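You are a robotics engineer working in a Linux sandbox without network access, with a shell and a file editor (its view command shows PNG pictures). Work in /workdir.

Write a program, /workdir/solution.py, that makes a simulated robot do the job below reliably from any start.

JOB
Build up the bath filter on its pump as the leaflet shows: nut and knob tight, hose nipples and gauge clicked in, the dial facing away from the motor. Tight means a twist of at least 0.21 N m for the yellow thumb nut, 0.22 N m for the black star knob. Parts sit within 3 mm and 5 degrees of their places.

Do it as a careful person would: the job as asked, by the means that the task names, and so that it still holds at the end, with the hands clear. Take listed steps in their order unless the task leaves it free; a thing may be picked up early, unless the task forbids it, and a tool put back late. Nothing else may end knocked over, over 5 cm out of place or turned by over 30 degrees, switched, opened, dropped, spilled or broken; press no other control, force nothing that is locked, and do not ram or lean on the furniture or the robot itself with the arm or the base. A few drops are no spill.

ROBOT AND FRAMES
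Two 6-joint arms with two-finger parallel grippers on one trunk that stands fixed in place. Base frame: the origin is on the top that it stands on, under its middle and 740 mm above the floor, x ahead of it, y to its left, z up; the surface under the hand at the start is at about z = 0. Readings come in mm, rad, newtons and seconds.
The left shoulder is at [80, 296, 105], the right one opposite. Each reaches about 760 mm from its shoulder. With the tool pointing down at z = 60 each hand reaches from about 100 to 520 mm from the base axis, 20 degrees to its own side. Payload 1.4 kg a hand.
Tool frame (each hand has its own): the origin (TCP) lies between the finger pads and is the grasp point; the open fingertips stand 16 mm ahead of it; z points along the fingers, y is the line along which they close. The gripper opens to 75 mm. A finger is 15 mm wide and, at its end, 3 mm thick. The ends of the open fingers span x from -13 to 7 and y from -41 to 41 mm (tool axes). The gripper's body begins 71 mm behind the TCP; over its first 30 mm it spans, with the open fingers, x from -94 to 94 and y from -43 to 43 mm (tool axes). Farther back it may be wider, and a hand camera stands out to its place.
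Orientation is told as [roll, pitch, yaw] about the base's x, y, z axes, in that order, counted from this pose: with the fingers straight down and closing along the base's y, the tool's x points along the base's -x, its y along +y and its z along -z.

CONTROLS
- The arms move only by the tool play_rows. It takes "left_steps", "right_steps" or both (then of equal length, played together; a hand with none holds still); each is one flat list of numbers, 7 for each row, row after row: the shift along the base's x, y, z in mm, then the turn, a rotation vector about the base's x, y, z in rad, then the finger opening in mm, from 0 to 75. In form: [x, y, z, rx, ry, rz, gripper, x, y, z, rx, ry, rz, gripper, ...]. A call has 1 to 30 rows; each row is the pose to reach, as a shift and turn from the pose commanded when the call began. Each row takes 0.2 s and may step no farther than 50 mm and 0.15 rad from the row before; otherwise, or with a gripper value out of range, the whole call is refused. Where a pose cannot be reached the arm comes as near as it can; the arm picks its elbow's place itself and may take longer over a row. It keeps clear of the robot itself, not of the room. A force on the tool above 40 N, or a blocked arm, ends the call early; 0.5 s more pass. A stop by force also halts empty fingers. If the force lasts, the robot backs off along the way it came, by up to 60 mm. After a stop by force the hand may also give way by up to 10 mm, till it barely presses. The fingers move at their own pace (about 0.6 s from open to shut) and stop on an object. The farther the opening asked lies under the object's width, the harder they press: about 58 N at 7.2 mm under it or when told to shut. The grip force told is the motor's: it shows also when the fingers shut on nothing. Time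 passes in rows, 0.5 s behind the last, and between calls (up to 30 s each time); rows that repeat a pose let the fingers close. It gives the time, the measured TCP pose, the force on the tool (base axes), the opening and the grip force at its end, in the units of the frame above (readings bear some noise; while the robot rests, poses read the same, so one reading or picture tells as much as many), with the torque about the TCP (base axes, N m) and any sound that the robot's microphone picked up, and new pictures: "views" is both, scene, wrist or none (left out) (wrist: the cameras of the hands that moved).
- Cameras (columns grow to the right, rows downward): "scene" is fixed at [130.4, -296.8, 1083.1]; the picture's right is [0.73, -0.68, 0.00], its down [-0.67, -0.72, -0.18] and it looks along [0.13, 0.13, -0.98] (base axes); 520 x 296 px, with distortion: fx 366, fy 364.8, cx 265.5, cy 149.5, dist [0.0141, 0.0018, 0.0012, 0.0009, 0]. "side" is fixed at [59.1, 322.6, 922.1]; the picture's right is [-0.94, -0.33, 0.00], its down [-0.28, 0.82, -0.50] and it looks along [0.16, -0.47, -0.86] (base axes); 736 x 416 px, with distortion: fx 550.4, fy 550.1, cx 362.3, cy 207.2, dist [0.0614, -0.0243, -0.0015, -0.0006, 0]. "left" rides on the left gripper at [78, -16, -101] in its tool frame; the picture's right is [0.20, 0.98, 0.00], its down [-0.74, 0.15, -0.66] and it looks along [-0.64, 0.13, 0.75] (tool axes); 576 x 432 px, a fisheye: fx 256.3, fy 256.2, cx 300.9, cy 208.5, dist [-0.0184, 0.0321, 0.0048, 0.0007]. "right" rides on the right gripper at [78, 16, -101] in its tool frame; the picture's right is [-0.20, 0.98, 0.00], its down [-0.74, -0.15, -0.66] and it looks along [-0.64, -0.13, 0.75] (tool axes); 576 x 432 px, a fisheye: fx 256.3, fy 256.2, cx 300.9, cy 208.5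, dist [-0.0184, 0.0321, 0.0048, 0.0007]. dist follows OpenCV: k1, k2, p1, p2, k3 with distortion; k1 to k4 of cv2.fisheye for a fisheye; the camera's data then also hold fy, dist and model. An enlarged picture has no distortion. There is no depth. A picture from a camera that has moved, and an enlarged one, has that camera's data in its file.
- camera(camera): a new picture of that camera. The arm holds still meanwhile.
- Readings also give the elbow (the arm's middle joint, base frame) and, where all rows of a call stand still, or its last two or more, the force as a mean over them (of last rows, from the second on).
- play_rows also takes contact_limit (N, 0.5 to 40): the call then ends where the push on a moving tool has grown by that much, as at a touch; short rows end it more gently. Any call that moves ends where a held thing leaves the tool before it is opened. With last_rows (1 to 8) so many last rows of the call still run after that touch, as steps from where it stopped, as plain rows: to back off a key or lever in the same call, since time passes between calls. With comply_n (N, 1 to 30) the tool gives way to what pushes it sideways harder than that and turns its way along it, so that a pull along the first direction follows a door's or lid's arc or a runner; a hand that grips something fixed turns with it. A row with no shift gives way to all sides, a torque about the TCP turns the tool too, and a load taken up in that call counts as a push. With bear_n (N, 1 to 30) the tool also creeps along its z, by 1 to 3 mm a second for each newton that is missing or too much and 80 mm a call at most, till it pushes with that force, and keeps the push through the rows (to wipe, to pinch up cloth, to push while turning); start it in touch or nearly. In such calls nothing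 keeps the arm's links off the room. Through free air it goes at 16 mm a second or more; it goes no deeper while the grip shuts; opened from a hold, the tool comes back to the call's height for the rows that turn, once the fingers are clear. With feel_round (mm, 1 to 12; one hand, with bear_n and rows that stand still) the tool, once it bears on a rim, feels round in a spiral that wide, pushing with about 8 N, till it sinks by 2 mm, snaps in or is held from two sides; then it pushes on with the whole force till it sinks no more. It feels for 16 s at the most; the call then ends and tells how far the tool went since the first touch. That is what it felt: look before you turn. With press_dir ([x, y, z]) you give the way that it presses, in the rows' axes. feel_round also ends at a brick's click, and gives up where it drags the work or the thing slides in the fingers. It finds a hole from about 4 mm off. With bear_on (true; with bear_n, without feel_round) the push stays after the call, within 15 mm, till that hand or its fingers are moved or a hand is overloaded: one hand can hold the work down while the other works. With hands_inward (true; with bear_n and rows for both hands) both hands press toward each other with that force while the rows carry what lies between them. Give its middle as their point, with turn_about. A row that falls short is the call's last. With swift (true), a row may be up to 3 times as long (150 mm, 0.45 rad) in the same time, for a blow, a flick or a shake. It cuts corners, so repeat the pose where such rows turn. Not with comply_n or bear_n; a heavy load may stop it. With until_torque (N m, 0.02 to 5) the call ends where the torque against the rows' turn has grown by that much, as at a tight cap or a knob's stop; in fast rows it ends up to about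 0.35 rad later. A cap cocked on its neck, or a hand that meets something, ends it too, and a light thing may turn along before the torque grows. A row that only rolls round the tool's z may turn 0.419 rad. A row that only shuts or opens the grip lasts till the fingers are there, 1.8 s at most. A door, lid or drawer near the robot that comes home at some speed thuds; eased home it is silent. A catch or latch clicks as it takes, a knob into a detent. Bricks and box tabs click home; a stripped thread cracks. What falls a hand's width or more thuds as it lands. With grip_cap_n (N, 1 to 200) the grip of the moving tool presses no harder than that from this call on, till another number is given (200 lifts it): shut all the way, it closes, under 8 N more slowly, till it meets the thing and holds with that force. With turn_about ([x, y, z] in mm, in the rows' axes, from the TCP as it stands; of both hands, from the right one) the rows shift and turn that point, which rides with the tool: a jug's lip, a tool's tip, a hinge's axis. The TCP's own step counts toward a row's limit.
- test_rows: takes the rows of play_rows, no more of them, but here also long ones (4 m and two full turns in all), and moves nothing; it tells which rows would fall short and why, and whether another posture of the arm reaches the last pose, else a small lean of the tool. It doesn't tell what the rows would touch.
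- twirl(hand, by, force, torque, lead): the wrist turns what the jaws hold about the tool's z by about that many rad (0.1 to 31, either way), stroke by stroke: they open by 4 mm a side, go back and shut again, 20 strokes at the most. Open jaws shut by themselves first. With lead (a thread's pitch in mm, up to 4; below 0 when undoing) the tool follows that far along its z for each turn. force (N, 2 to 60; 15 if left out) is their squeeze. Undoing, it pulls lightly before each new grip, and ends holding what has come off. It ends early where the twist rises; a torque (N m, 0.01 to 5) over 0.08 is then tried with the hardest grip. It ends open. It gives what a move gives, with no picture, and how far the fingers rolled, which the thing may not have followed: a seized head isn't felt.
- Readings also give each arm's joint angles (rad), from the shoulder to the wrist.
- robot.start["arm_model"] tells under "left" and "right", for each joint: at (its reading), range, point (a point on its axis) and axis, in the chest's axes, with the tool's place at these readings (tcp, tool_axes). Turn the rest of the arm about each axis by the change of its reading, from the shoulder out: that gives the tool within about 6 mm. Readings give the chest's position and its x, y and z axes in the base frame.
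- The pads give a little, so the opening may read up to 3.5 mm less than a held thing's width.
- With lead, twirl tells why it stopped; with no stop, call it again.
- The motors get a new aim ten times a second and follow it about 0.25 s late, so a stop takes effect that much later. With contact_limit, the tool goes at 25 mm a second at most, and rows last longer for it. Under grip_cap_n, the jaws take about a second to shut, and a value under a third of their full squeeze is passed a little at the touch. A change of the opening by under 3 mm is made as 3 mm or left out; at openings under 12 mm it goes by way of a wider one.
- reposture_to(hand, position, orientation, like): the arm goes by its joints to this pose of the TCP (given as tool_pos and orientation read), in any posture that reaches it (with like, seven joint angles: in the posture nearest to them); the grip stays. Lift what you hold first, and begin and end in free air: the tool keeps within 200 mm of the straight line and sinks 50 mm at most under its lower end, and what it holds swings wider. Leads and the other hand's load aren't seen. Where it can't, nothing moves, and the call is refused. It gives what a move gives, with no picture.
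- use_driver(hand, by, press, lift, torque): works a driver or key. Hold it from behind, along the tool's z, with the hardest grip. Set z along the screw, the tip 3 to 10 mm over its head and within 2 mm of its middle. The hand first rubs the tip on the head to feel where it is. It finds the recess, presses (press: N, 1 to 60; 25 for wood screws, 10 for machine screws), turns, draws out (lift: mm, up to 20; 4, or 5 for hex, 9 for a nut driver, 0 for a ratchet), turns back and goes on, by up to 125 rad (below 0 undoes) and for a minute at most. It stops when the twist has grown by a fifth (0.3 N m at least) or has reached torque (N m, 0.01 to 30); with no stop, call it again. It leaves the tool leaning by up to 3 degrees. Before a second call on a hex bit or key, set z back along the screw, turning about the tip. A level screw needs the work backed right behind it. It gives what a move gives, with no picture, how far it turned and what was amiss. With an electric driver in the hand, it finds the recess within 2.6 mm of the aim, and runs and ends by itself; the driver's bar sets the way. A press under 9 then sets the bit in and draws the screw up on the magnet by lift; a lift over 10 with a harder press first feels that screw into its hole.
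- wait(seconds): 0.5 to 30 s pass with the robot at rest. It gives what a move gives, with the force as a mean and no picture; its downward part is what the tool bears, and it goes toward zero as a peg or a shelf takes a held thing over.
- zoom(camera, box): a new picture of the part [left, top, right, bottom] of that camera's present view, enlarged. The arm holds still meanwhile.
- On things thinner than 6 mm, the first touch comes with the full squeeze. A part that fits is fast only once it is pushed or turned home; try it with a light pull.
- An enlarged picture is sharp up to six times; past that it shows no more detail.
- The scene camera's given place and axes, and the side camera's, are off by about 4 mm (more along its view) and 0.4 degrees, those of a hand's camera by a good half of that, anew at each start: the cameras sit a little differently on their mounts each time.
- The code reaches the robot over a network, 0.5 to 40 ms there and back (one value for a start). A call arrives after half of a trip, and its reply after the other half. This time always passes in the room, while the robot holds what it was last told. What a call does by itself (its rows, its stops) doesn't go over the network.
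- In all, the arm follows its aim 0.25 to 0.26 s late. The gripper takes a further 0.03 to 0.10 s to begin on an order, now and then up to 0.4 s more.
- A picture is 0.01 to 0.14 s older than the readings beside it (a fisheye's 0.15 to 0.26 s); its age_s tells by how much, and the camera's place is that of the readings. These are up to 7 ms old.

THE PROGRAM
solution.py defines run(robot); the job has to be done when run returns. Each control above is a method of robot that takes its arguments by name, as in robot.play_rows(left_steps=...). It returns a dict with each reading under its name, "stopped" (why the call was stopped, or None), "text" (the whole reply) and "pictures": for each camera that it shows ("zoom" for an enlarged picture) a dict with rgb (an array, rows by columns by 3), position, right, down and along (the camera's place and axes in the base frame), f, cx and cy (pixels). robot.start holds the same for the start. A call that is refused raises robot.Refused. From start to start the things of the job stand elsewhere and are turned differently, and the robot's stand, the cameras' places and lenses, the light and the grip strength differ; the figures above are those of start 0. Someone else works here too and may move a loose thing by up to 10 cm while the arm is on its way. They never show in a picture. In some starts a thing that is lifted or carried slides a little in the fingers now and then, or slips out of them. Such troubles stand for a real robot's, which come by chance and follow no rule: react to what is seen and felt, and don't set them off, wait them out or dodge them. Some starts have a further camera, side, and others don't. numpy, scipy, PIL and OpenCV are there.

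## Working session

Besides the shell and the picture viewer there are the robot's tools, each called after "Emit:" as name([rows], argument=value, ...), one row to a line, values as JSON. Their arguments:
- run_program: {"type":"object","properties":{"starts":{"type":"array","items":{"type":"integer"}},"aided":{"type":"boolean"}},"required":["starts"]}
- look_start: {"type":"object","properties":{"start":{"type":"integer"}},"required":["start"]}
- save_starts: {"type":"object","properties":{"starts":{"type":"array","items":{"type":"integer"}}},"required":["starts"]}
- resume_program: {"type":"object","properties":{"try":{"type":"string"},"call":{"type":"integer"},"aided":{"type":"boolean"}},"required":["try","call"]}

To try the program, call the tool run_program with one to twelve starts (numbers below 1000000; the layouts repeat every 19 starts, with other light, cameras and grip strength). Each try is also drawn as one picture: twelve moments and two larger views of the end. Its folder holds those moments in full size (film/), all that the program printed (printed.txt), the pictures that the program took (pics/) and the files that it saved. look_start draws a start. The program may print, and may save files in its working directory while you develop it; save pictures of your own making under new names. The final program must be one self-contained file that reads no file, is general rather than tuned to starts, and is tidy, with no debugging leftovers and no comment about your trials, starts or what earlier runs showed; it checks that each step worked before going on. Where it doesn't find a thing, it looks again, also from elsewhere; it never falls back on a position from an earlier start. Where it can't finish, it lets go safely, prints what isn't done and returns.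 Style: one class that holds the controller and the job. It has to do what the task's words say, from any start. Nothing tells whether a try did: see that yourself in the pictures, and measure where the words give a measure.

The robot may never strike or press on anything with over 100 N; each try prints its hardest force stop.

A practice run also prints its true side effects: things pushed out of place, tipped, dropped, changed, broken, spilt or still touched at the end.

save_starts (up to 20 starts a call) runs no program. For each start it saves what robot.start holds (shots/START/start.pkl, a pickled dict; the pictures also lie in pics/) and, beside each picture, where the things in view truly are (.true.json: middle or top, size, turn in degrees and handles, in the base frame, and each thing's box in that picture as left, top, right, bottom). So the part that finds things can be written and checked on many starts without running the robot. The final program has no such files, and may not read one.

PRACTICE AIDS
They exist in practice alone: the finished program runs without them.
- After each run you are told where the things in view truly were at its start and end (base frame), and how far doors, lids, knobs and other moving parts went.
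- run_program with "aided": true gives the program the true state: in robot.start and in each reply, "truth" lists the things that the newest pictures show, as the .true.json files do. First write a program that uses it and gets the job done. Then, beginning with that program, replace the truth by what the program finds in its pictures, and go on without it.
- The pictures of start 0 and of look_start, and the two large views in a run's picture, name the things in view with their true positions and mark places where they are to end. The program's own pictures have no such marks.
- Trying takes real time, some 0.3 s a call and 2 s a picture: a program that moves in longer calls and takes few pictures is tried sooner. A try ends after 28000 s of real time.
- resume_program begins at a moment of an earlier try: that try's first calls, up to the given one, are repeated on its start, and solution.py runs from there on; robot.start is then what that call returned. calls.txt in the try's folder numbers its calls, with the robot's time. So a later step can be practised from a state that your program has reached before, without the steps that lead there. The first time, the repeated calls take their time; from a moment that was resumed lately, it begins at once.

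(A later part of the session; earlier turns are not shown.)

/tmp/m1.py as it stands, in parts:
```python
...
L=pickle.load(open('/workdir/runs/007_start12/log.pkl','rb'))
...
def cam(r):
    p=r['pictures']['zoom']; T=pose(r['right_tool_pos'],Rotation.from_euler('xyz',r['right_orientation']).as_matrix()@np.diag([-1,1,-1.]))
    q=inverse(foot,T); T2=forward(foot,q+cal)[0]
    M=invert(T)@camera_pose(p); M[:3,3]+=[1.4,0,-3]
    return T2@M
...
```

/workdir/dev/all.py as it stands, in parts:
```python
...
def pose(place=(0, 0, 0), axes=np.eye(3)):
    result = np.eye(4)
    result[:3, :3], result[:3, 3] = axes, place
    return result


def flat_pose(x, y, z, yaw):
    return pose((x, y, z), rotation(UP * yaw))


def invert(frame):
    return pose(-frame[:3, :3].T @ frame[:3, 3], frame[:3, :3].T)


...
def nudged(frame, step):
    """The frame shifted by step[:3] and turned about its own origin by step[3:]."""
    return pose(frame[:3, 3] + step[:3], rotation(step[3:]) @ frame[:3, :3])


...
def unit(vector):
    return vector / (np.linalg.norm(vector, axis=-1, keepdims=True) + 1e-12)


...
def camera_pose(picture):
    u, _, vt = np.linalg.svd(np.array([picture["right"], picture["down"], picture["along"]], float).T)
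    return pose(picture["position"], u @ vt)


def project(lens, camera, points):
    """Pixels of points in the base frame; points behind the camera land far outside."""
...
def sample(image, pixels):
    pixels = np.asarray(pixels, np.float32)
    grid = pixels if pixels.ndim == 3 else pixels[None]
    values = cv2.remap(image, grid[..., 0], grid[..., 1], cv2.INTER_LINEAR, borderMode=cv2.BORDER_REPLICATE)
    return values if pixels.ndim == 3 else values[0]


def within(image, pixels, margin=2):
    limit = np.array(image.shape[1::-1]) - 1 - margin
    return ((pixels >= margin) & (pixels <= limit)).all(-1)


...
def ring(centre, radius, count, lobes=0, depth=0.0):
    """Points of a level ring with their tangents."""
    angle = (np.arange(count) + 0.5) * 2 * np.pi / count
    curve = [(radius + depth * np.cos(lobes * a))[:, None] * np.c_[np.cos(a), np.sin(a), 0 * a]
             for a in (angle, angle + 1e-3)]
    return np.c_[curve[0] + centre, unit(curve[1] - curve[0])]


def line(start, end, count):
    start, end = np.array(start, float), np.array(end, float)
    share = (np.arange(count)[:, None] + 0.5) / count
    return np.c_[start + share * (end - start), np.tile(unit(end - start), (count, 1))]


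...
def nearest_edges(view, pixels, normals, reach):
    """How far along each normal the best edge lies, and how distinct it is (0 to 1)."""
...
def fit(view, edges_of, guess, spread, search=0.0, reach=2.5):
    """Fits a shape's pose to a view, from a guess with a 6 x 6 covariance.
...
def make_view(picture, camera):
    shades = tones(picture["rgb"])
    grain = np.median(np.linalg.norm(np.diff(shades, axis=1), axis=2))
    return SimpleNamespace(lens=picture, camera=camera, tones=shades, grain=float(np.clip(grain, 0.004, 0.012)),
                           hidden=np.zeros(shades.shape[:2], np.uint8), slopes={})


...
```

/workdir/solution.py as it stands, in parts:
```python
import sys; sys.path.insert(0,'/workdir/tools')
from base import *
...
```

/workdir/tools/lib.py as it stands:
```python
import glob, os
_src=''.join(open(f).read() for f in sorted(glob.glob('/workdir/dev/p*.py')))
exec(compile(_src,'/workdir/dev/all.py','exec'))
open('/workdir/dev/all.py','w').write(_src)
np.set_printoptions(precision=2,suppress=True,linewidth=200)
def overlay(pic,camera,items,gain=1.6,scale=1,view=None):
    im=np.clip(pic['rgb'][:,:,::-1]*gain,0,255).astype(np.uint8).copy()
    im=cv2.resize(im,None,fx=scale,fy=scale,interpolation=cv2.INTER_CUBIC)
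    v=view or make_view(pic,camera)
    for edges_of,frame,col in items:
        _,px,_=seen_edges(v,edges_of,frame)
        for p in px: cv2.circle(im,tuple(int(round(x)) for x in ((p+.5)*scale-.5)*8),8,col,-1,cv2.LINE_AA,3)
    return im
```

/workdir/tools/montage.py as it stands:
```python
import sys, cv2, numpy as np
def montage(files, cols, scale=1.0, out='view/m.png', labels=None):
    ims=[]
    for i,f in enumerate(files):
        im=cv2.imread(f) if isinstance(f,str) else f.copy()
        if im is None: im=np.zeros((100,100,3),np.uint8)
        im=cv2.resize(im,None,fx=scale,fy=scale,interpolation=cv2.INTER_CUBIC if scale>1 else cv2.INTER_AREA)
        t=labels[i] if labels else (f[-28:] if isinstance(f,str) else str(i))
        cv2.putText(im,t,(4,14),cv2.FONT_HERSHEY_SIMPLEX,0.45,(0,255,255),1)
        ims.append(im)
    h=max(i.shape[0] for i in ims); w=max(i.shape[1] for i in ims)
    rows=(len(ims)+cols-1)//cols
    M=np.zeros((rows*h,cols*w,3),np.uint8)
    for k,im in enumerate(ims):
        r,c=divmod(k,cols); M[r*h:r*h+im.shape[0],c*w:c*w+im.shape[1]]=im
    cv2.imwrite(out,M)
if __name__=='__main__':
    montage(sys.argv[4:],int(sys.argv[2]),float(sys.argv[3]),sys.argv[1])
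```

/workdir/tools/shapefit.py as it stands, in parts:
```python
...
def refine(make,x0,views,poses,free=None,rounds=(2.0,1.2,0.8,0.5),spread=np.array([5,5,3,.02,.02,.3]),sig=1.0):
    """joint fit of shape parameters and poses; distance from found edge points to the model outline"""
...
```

View /workdir/view/m.png

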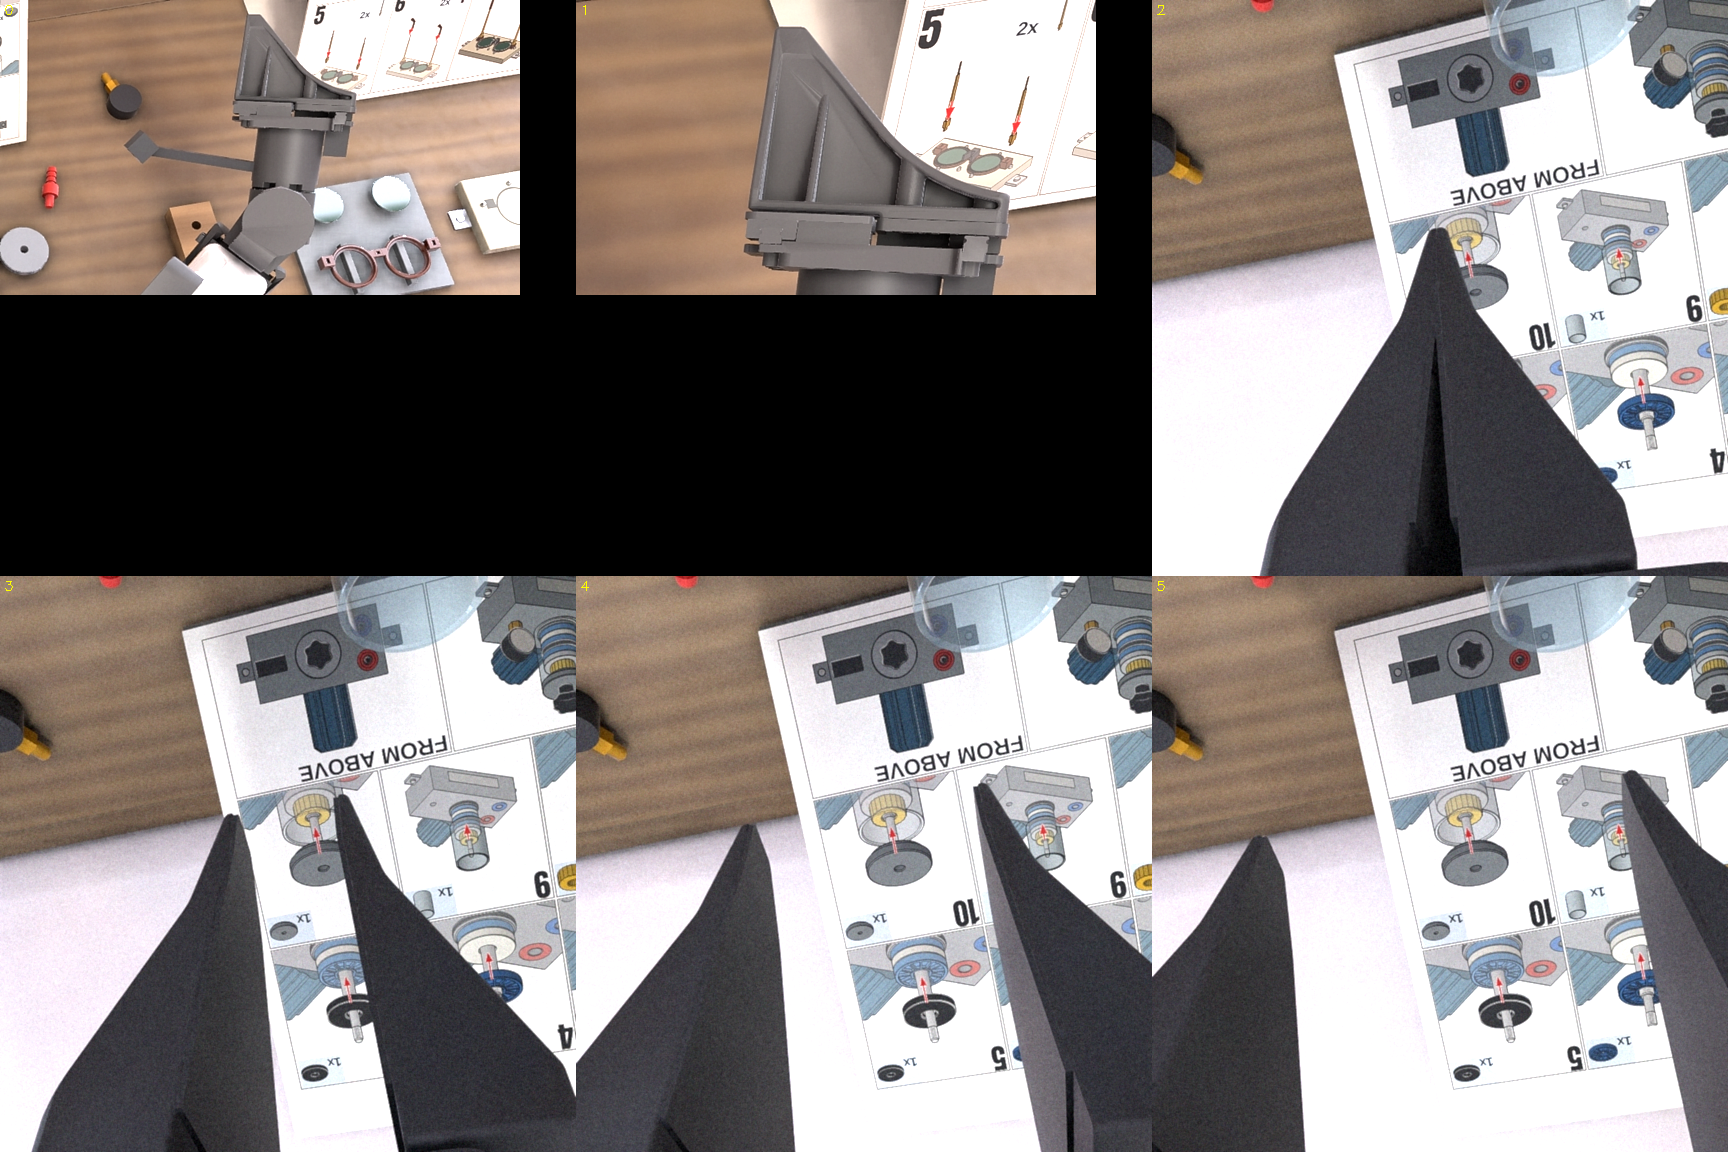

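View /workdir/runs/007_start12/film.png

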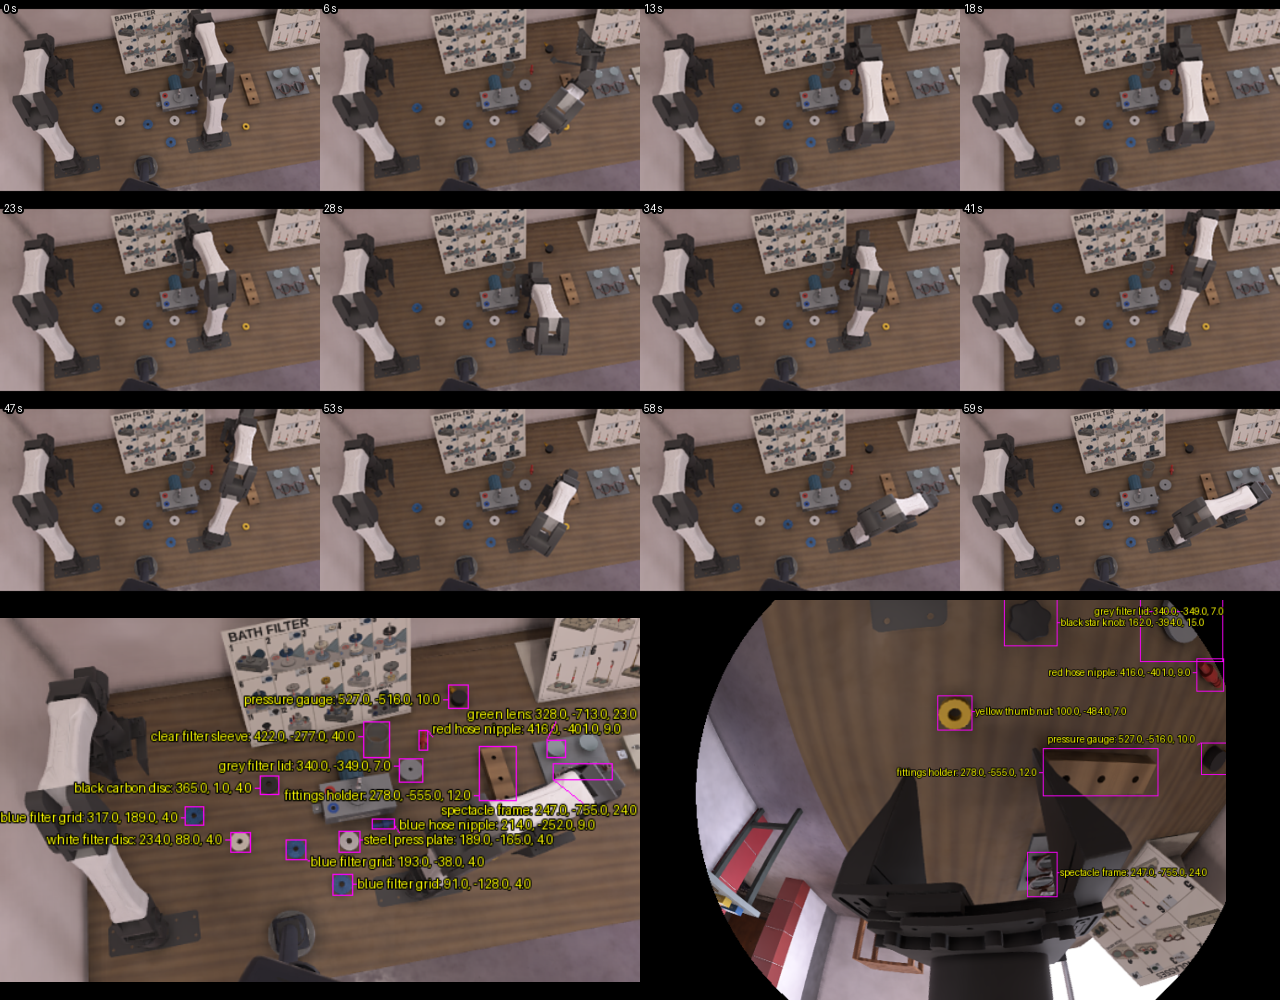

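```bash
cd /workdir && cat > /tmp/m3.py <<'EOF'
exec(open('/tmp/m1.py').read().split('lying=')[0])
from scipy.optimize import least_squares
def segs(x,w):
    tipz,xs,xb,t0,t1,z1,t2,g0,g2,xc,xs2,gc=x
    out=[]
    for s in(-1,1):
        P=lambda X,Y,Z:np.array([X,s*(w/2+Y),Z])
        A=P(xs,g0,tipz);A2=P(xs,t0,tipz);E=P(xs+(xs2-xs)*(tipz-z1)/56,t1,z1);F=P(xs2,t2,-40);D=P(xs2,g2,-40);B=P(xb,g0,tipz);C=P(xc,gc,-20)
        out+=[line(A,A2,3),line(A2,E,14),line(E,F,12)]
        inner=s*(w/2)*1.0
        if w>5:
            if abs(16.5-0)<w/2 or s<0: out+=[line(A,B,6),line(B,C,16)]
            else: out+=[line(A,D,20)]
            if w>40 and s>0: out+=[line(A,D,20)]
    return np.vstack(out)
V=[];W=[]
for t,r in L[2:6]:
    p=r['pictures']['zoom']; T=pose(r['right_tool_pos'],Rotation.from_euler('xyz',r['right_orientation']).as_matrix()@np.diag([-1,1,-1.]))
    M=invert(T)@camera_pose(p); print(M[:3,3],r['right_grip_width']); V.append(make_view(p,M)); W.append(r['right_grip_width'])
x0=np.array([16,7,-4,3,7,-10,19,0,2.5,-37,7,2.]); x=x0.copy(); st=np.r_[1.4,0,-3,0,0,0]; st0=st.copy()
for reach in (14,10,6,4,3,2):
    O=[]
    for v,w in zip(V,W):
        E=segs(x,w); C=nudged(v.camera,st); px=project(v.lens,C,E[:,:3]); al=unit(project(v.lens,C,E[:,:3]+.05*E[:,3:])-px); nr=np.c_[al[:,1],-al[:,0]]
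        off,d=nearest_edges(v,px,nr,reach); O.append((px+off[:,None]*nr,nr,d*within(v.hidden,px)))
    def res(z):
        out=[((project(v.lens,nudged(v.camera,z[12:]),segs(z[:12],w)[:,:3])-o[0])*o[1]).sum(1)*o[2] for v,w,o in zip(V,W,O)]
        return np.concatenate(out+[(z[:12]-x0)/np.array([.2,.2,2,1,2,3,3,.2,2,3,.5,2]),(z[12:]-st0)/np.array([3,3,3,.005,.005,.005])])
    r=least_squares(res,np.r_[x,st],loss='soft_l1',f_scale=.7); x=r.x[:12]; st=r.x[12:]
    print(x,st[:3],np.degrees(st[3:]),np.median(np.abs(r.fun)))
ims=[overlay(v.lens,nudged(v.camera,st),[(lambda e:segs(x,w),np.eye(4),(0,255,0))],gain=2.5) for v,w in zip(V,W)]
montage([i[130:500] for i in ims],2,1.5,'/workdir/view/m.png')
EOF
python3 /tmp/m3.py
```

```text
[ 78.02  17.2  -99.9 ] 0.0
[ 78.02  17.2  -99.9 ] 20.0
[ 77.83  17.2  -99.93] 46.0
[ 77.96  17.17 -99.85] 75.0
[ 16.     6.95  -4.8    2.46   7.09 -11.41  18.59  -0.22   1.92 -37.44   7.72   1.19] [ 2.53 -1.3  -2.47] [-0.29  0.18 -0.16] 0.7719713098381387
[ 16.     6.96  -5.22   2.56   7.18 -11.56  18.7   -0.26   1.96 -37.23   7.62   1.17] [ 2.35 -1.31 -2.4 ] [-0.29  0.26 -0.16] 0.7312159997152801
[ 16.     6.96  -5.27   2.55   7.22 -11.48  18.86  -0.26   2.01 -37.34   7.45   1.19] [ 2.34 -1.3  -2.35] [-0.27  0.26 -0.17] 0.7240100997390057
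[ 16.     6.96  -5.26   2.59   7.25 -11.61  18.83  -0.24   2.02 -37.18   7.46   1.19] [ 2.34 -1.28 -2.55] [-0.28  0.29 -0.15] 0.6749601456272492
[ 16.01   6.96  -5.08   2.67   7.33 -11.75  18.8   -0.19   2.06 -36.91   7.48   1.17] [ 2.35 -1.15 -2.84] [-0.26  0.35 -0.11] 0.597255696349271
[ 16.01   6.97  -5.03   2.82   7.6  -11.65  19.26  -0.08   2.29 -36.36   7.21   1.18] [ 2.82 -0.84 -3.23] [-0.19  0.28 -0.04] 0.3990147896996872
```

View /workdir/view/m.png

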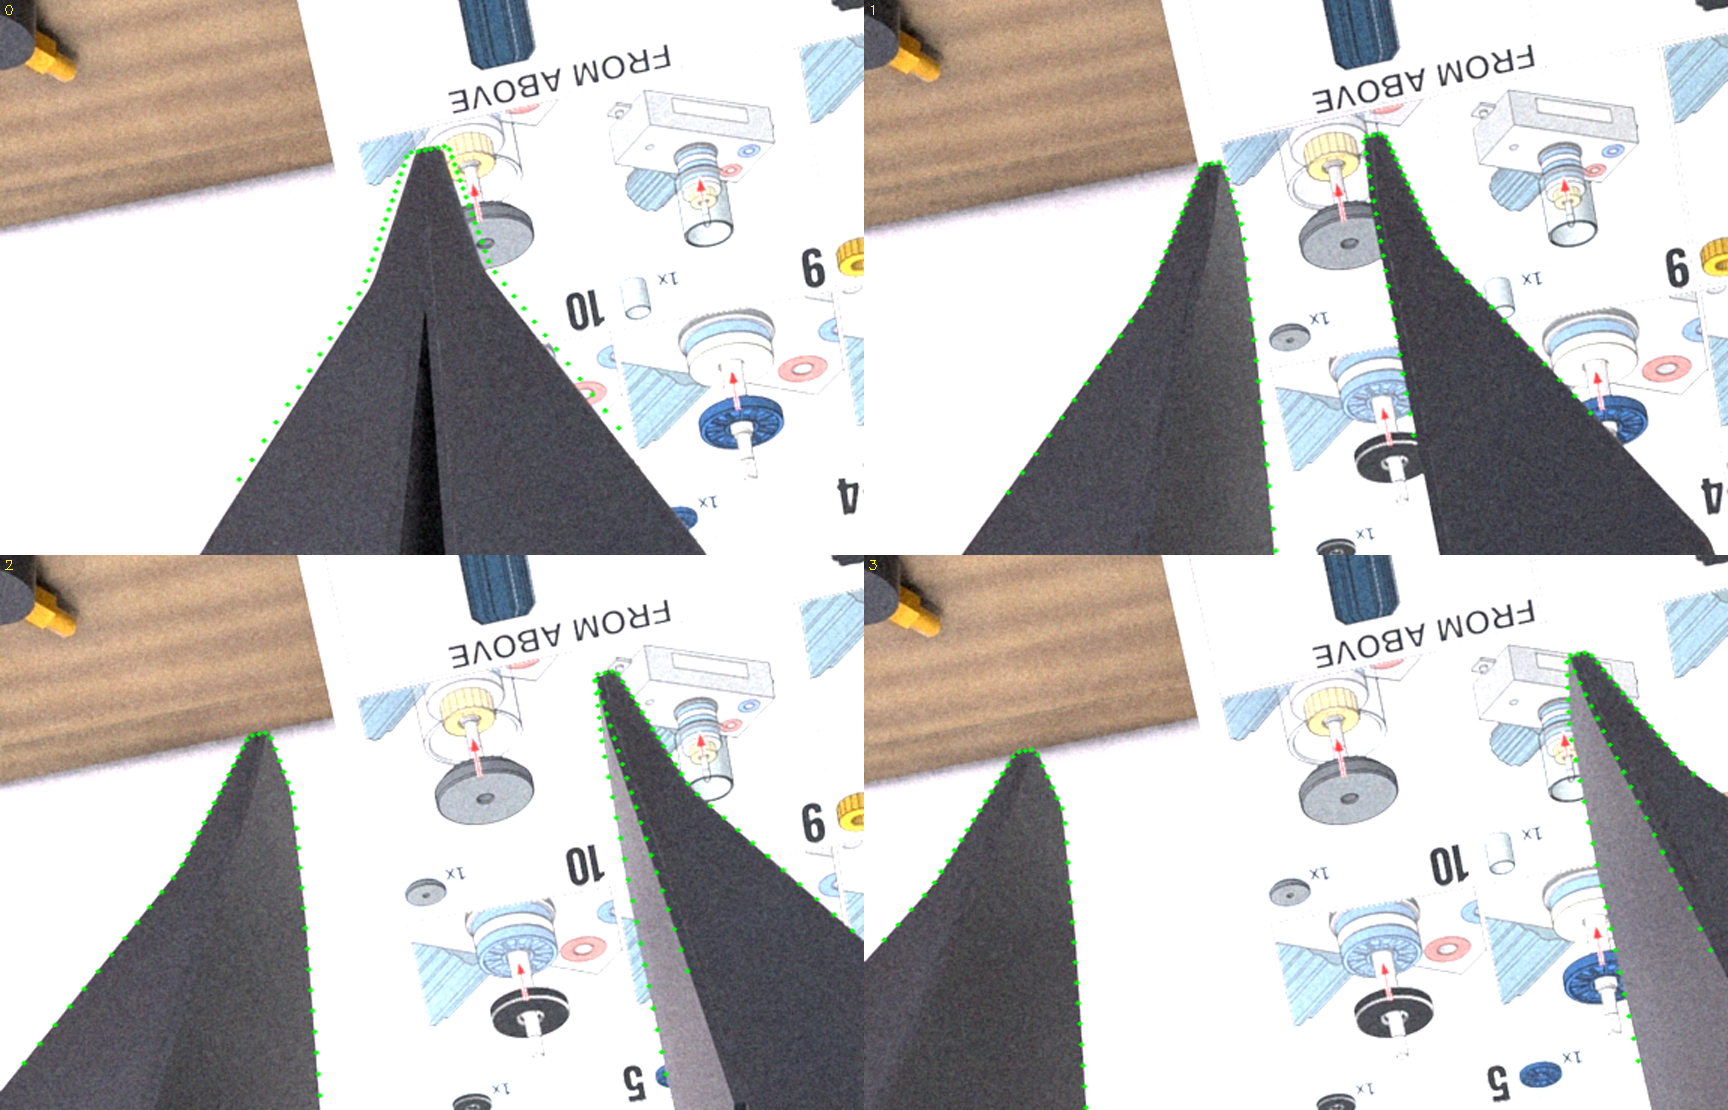

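```bash
cd /workdir && sed -i 's/L\[2:6\]/L[3:6]/' /tmp/m3.py && python3 /tmp/m3.py | tail -2; python3 - <<'EOF'
import json,glob,numpy as np
np.set_printoptions(precision=0,suppress=True,linewidth=220)
for s in range(19):
    T={}
    for f in glob.glob(f'/workdir/shots/{s}/pics/*.true.json'):
        for t in json.load(open(f))['things']:
            T[(t['name'],tuple(t['centre']))]=t
    h=[t for t in T.values() if t['name']=='fittings holder']; l=[t for t in T.values() if t['name']=='filter leaflet']
    print(s,'holder',[(t['centre'],t['yaw']) for t in h],'leaf',[(t['centre'][:2],t['yaw']) for t in l], sorted(set(t['foot_top_z'][0] for t in T.values() if 'disc' in t['name'] or 'grid' in t['name'])), len(T))
EOF
```

```text
[ 16.     7.02  -4.81   2.85   7.65 -10.91  19.86  -0.11   2.62 -36.13   6.89   1.16] [ 3.14 -0.2  -2.7 ] [0.01 0.09 0.13] 0.30481293563702105
[ 16.     7.01  -4.79   2.85   7.65 -10.93  19.85  -0.11   2.62 -36.1    6.9    1.15] [ 3.14 -0.2  -2.71] [0.   0.1  0.13] 0.30440641868482643
0 holder [([518.0, -337.0, 12.0], -45.0)] leaf [([526.0, 59.0], -49.0)] [0.0] 16
1 holder [([328.0, -205.0, 12.0], -90.0)] leaf [] [0.0] 16
2 holder [([278.0, -555.0, 12.0], -90.0)] leaf [([582.0, -180.0], -89.0)] [0.0] 16
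3 holder [] leaf [([559.0, 220.0], -91.0)] [0.0] 16
4 holder [([228.0, -555.0, 12.0], -90.0)] leaf [([515.0, -256.0], -91.0)] [0.0] 16
5 holder [([278.0, -555.0, 12.0], -90.0)] leaf [([570.0, -192.0], -87.0)] [0.0] 16
6 holder [([328.0, -555.0, 12.0], -90.0)] leaf [([630.0, -227.0], -91.0)] [0.0] 16
7 holder [([705.0, 28.0, 12.0], 0.0)] leaf [([423.0, 340.0], -4.0)] [0.0] 15
8 holder [([328.0, -205.0, 12.0], -90.0)] leaf [] [0.0] 16
9 holder [([328.0, -555.0, 12.0], -90.0)] leaf [([616.0, -252.0], -91.0)] [0.0] 16
10 holder [([328.0, -205.0, 12.0], -90.0)] leaf [] [0.0] 16
11 holder [([278.0, -555.0, 12.0], -90.0)] leaf [([545.0, -111.0], -99.0)] [0.0] 16
12 holder [([278.0, -555.0, 12.0], -90.0)] leaf [([575.0, -175.0], -88.0)] [0.0] 16
13 holder [([328.0, -205.0, 12.0], -90.0)] leaf [] [0.0] 16
14 holder [([278.0, -555.0, 12.0], -90.0)] leaf [([543.0, -189.0], -90.0)] [0.0] 16
15 holder [([328.0, -205.0, 12.0], -90.0)] leaf [] [0.0] 16
16 holder [] leaf [([513.0, 187.0], -88.0)] [0.0] 16
17 holder [([278.0, -555.0, 12.0], -90.0)] leaf [] [0.0] 16
18 holder [] leaf [] [0.0] 16
```

```bash
cd /workdir
python3 - <<'EOF'
import sys,pickle; sys.path.insert(0,'tools')
from montage import montage
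import numpy as np
L=pickle.load(open('runs/006_start12/log.pkl','rb'))
print([t for t,r in L])
idx=[i for i,(t,r) in enumerate(L) if t in('full','rod','ped')]
ims=[np.clip(list(L[i][1]['pictures'].values())[0]['rgb'][:,:,::-1]*1.5,0,255).astype(np.uint8).copy() for i in idx[:6]]
montage(ims,3,1.0,'view/m.png',[str(i)+L[i][0] for i in idx])
EOF
ls /tmp/*.py /tmp/*.pkl
```

```text
['x', 'x', 'x', 'x', 'y', 'y', 'back', 'back', 'back', 'back', 'back', 'back', 'back', 'back', 'back', 'back', 'back', 'back', 'back', 'back', 'back', 'back', 'back', 'back', 'back', 'full', 'pose', 'full', 'pose', 'full', 'pose', 'full', 'pose', 'full', 'pose', 'full', 'pose', 'full', 'pose', 'full', 'pose', 'full', 'pose', 'full', 'pose', 'full', 'pose', 'full', 'pose', 'full', 'pose', 'full', 'pose', 'rod', 'ped']
/tmp/a.py
/tmp/m1.py
/tmp/m2.py
/tmp/m3.py
/tmp/poses.pkl
/tmp/poses2.pkl
```

View /workdir/view/m.png

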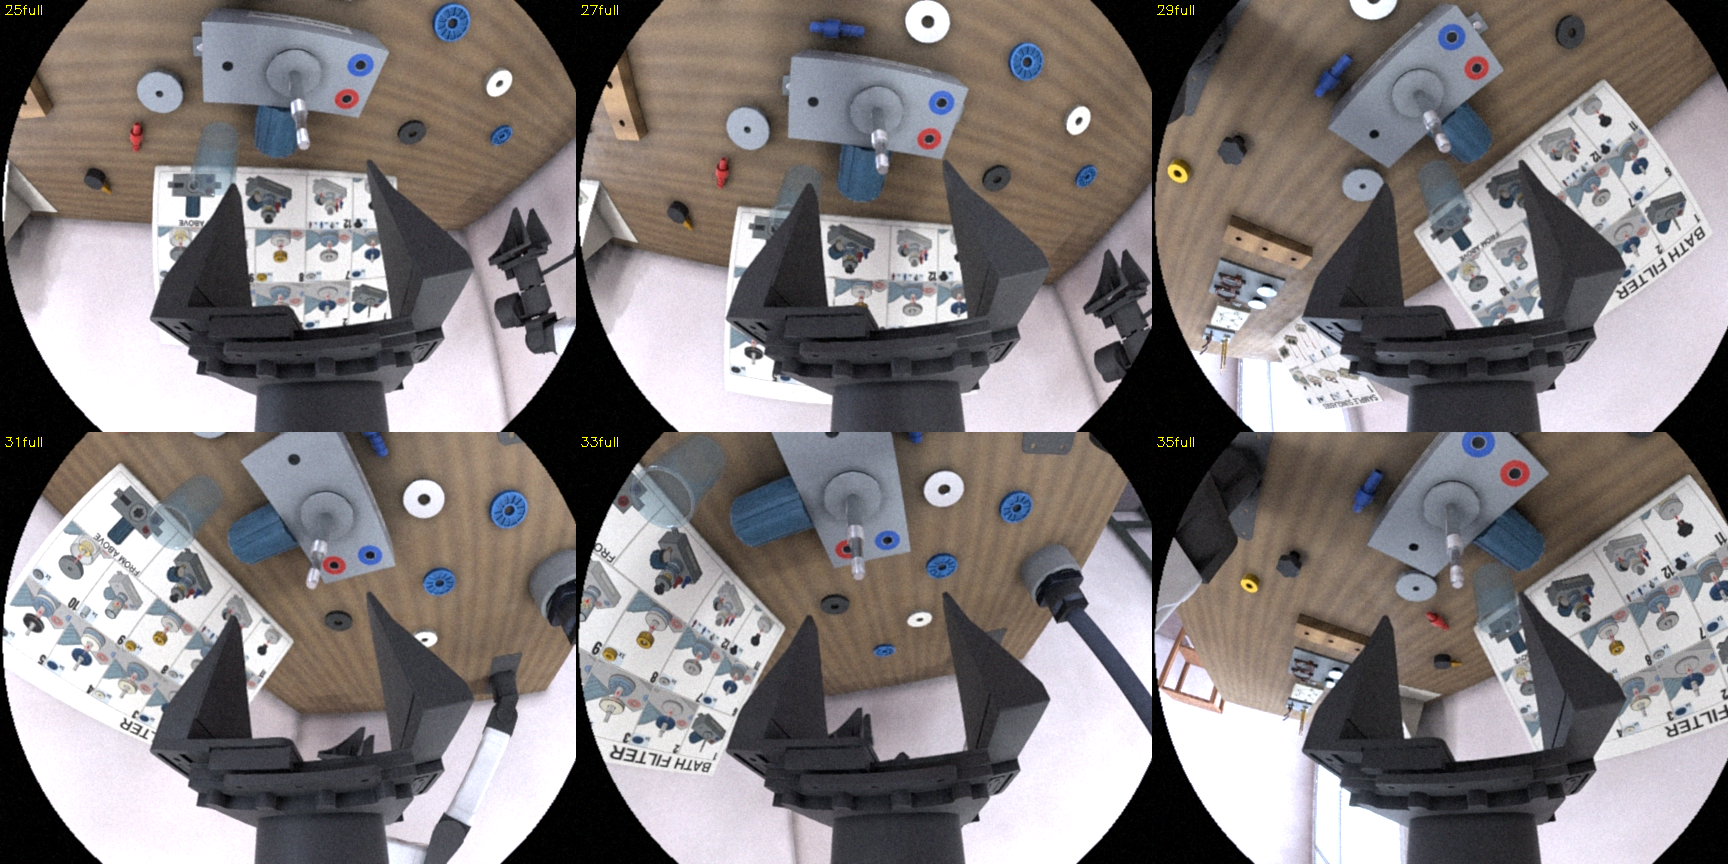

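```bash
cd /workdir && cat > /tmp/m4.py <<'EOF'
exec(open('/tmp/m1.py').read().split('lying=')[0])
L=pickle.load(open('/workdir/runs/006_start12/log.pkl','rb'))
from shapefit import refine
import lib
def edges(x,eye):
    ru,rv,R,zr,gh,gv,pr,pz,u0,u1,v0,v1,hr=x
    E=[ring((s*ru,rv,zr),R,40) for s in(-1,1)]+[ring((s*ru,rv,zr),hr,20) for s in(-1,1)]+[ring((0,gv,50),gh,20),ring((0,0,pz),pr,60)]
    c=[(u0,v0,50),(u1,v0,50),(u1,v1,50),(u0,v1,50)]
    E+=[line(c[i],c[(i+1)%4],25) for i in range(4)]
    return np.vstack(E)
import shapefit
shapefit.outline=lambda x,eye:edges(x,eye)
x0=[21,60,13,50,5.25,-62,25.5,54.5,-43,43,-86,82,5.25]
V=[];P=[]
for t,r in L:
    if t!='pose': continue
    p=r['pictures']['zoom']; C=cam(r); v=make_view(p,C)
    f=fit(v,lambda e:edges(x0,e),flat_pose(283,-200,0,0),np.diag([6,6,5,.02,.02,.03])**2,search=20,reach=4)
    print(f.step[:3],np.degrees(f.step[3:]),'%.2f %d'%(f.support,f.count)); V.append(v);P.append(f.pose)
x,P=refine(lambda x:x,x0,V,P,rounds=(1.2,.8,.5),sig=np.array([.02,.02,1,1,1,1,1,1,1,1,1,1,1]))
print(x)
ims=[overlay(v.lens,v.camera,[(lambda e:edges(x,e),p,(0,255,0))]) for v,p in list(zip(V,P))[:4]]
ims+=[np.clip(r['pictures']['zoom']['rgb'][:,:,::-1]*1.6,0,255).astype(np.uint8) for t,r in L[-2:]]
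montage(ims,3,1,'/workdir/view/m.png')
EOF
export OMP_NUM_THREADS=1 OPENBLAS_NUM_THREADS=1; python3 /tmp/m4.py
```

```text
[-3.23  0.02 -0.73] [ 0.01  0.06 -0.32] 0.91 300
[-4.22 -0.1  -1.32] [-0.    0.03 -0.32] 0.92 300
[-3.55 -0.6  -0.75] [-0.2  -0.05 -0.43] 0.94 300
[-3.32  2.05 -1.03] [ 0.19 -0.15 -0.04] 0.85 300
[-4.59  1.94 -1.21] [ 0.18  0.14 -0.03] 0.76 277
[-3.85 -0.79 -1.  ] [-0.44 -0.24 -0.24] 0.91 297
[-2.5   0.71 -0.9 ] [ 0.03  0.07 -0.26] 0.88 262
[-3.12  0.43 -1.06] [ 0.07 -0.13 -0.23] 0.97 273
[-3.62 -1.42 -1.36] [-0.17  0.04 -0.32] 0.85 254
[-3.34  0.29  0.67] [-0.14  0.07 -0.21] 0.85 300
[-4.62 -0.7  -1.12] [-0.13  0.1  -0.19] 0.72 300
[-4.27  0.9  -0.5 ] [ 0.06  0.04 -0.06] 0.81 300
[-3.35  0.1   0.36] [-0.08  0.07 -0.43] 0.85 300
[-4.54  0.5  -1.51] [-0.17  0.51 -0.34] 0.72 300
[ 20.97  60.01  12.78  50.15   5.07 -61.82  25.51  53.77 -42.93  42.91 -85.83  81.97   5.06]
```

View /workdir/view/m.png

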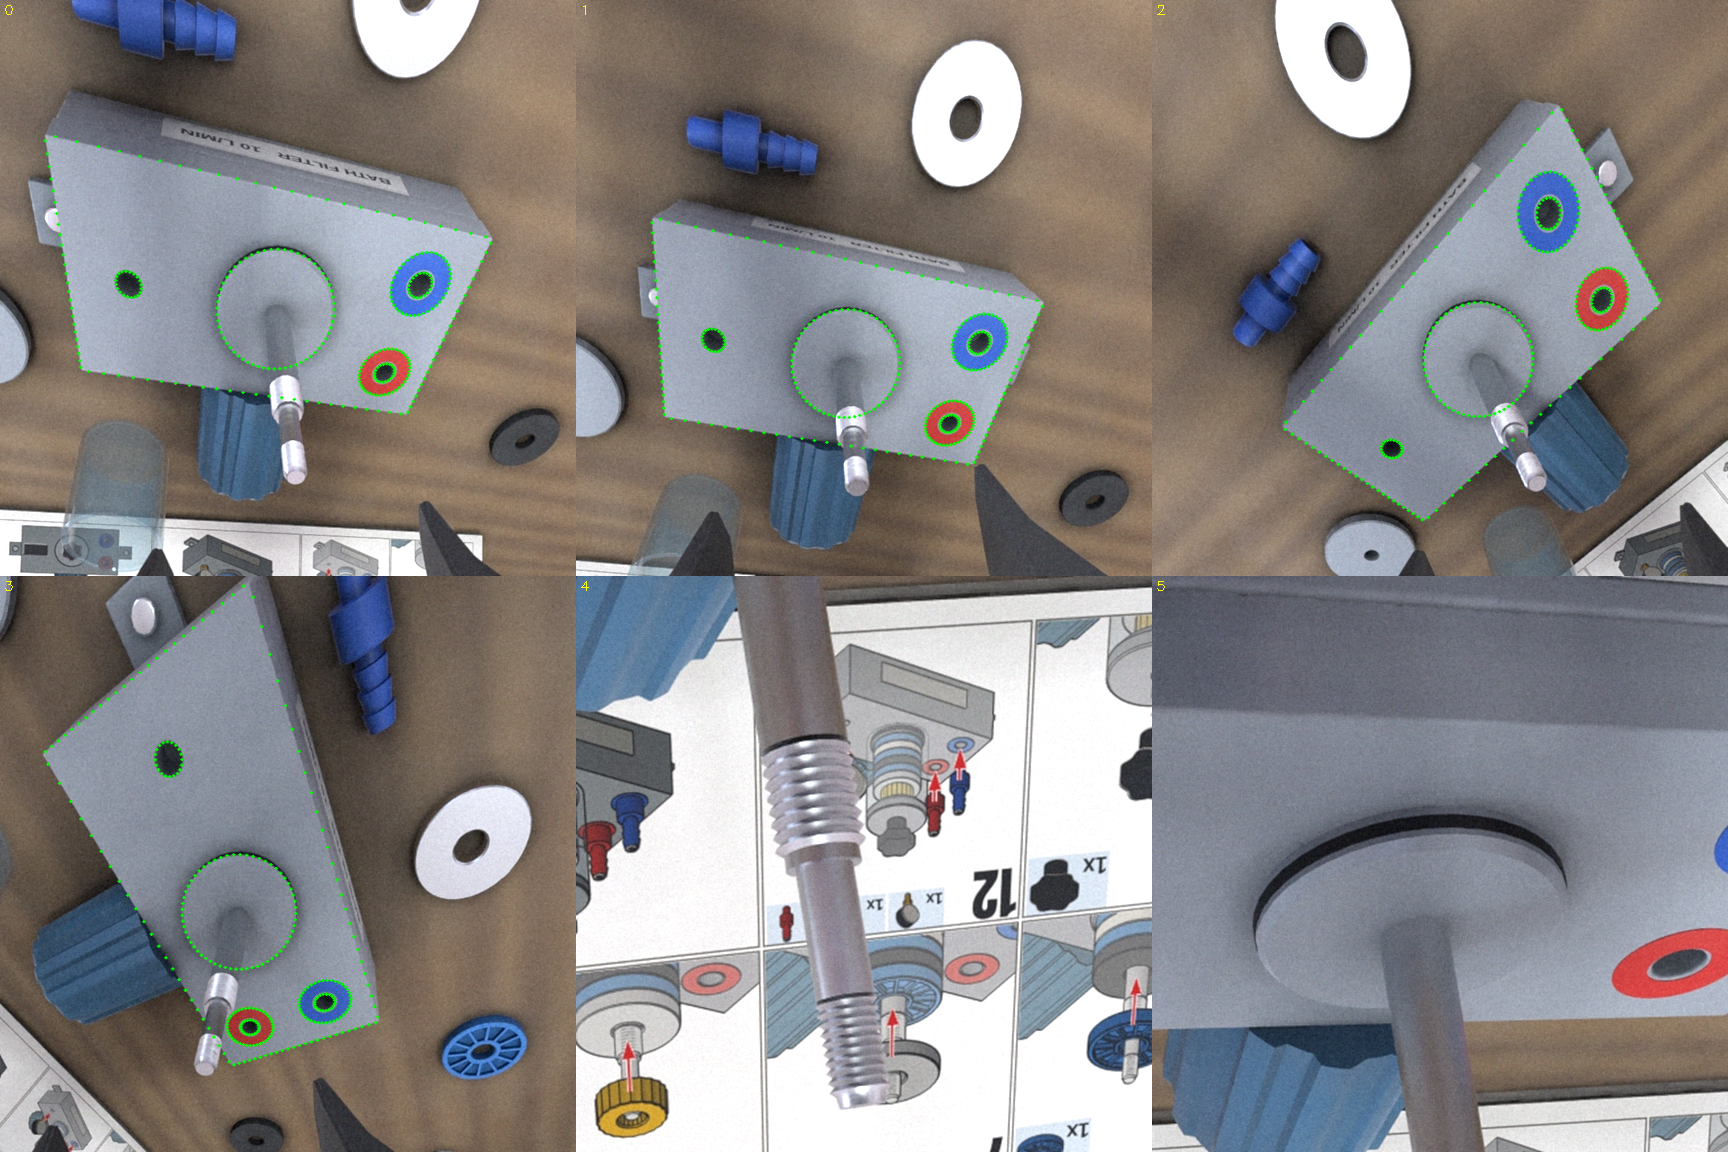

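```bash
cd /workdir && df -h . | tail -1 && du -sh runs && python3 - <<'EOF'
import pickle,numpy as np
s=pickle.load(open('shots/12/start.pkl','rb'))
print(s['arm_model']['right'])
EOF
cat runs/007_start12/pics/006_zoom.json; cat runs/007_start12/printed.txt | head -20; ls runs/007_start12 runs/007_start12/pics | head -30
python3 - <<'EOF'
import sys,pickle; sys.path.insert(0,'/workdir/tools')
from lib import *
# rectified top view of the surroundings of start 0 from the side and scene cameras
import cv2
ims=[]
for st,c in((0,'side'),(0,'scene'),(12,'scene'),(7,'scene')):
    s=pickle.load(open(f'/workdir/shots/{st}/start.pkl','rb')); p=s['pictures'][c]
    X,Y=np.meshgrid(np.arange(800,-200,-2.),np.arange(800,-800,-2.),indexing='ij')
    px=project(p,camera_pose(p),np.c_[X.ravel(),Y.ravel(),0*X.ravel()]).reshape(*X.shape,2)
    im=sample(p['rgb'],px)*within(p['rgb'],px)[...,None]
    im=np.ascontiguousarray(im[:,:,::-1])
    for x in range(-200,800,100): cv2.line(im,(0,(800-x)//2),(10,(800-x)//2),(0,255,0)); cv2.putText(im,str(x),(12,(800-x)//2+4),0,.35,(0,255,0))
    for y in range(-700,800,100): cv2.line(im,((800-y)//2,490),((800-y)//2,500),(0,255,0)); cv2.putText(im,str(y),((800-y)//2-12,485),0,.35,(0,255,0))
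    ims.append(im)
from montage import montage
montage(ims,2,1,'/workdir/view/m.png')
EOF
```

```text
/dev/vda        252G  1.7G   80G   3% /
147M	runs
{'at': [0.00384, 0.43476, 0.0, 1.26955, 1.43292, 1.56765, 0.00593], 'range': [[-2.58309, 3.01942], [-1.53589, 2.05949], [0.0, 0.0], [0.03491, 3.05433], [-1.53589, 1.53589], [0.03491, 3.10669], [-2.05949, 2.05949]], 'point': [[60.0, -300.0, -40.9], [80.0, -299.9, 0.0], [80.0, -299.9, 0.0], [191.2, -299.5, 239.5], [442.0, -298.5, 266.3], [481.8, -298.4, 192.5], [442.5, -298.5, 157.0]], 'axis': [[0.0, 0.0, 1.0], [-0.0038, 1.0, 0.0], [0.0, 0.0, 0.0], [-0.0038, 1.0, 0.0], [-0.0038, 1.0, 0.0], [-1.0, -0.0038, -0.0044], [0.0044, 0.0031, -1.0]], 'slides': [False, False, False, False, False, False, False], 'tcp': [399.0, -298.0, 25.9], 'tool_axes': [[-1.0, 0.0021, -0.0044], [0.0021, 1.0, 0.0031], [0.0044, 0.0031, -1.0]]}
  go 0 err [ 1.2 -0.3  0.6] [-4.15  6.03 -2.61] F [0.3, -0.5, 2.4] t 6.2
  go 1 err [ 1.2 -0.3  0.8] [-4.2   5.93 -2.58] F [-1.1, -0.3, -0.7] t 7.0
  go 2 err [1.5 0.9 2. ] [-3.41  5.5  -2.04] F [-0.9, 1.2, 0.4] t 7.7
runs/007_start12:
calls.txt
film
film.png
log.pkl
pics
printed.txt
solution.py

runs/007_start12/pics:
000_left.json
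000_left.png
000_right.json
000_right.png
000_scene.json
000_scene.png
000_side.json
000_side.png
007_zoom.json
007_zoom.png
008_zoom.json
008_zoom.png
013_zoom.json
013_zoom.png
015_zoom.json
015_zoom.png
018_zoom.json
018_zoom.png
020_zoom.json
020_zoom.pngcat: runs/007_start12/pics/006_zoom.json: No such file or directory
```

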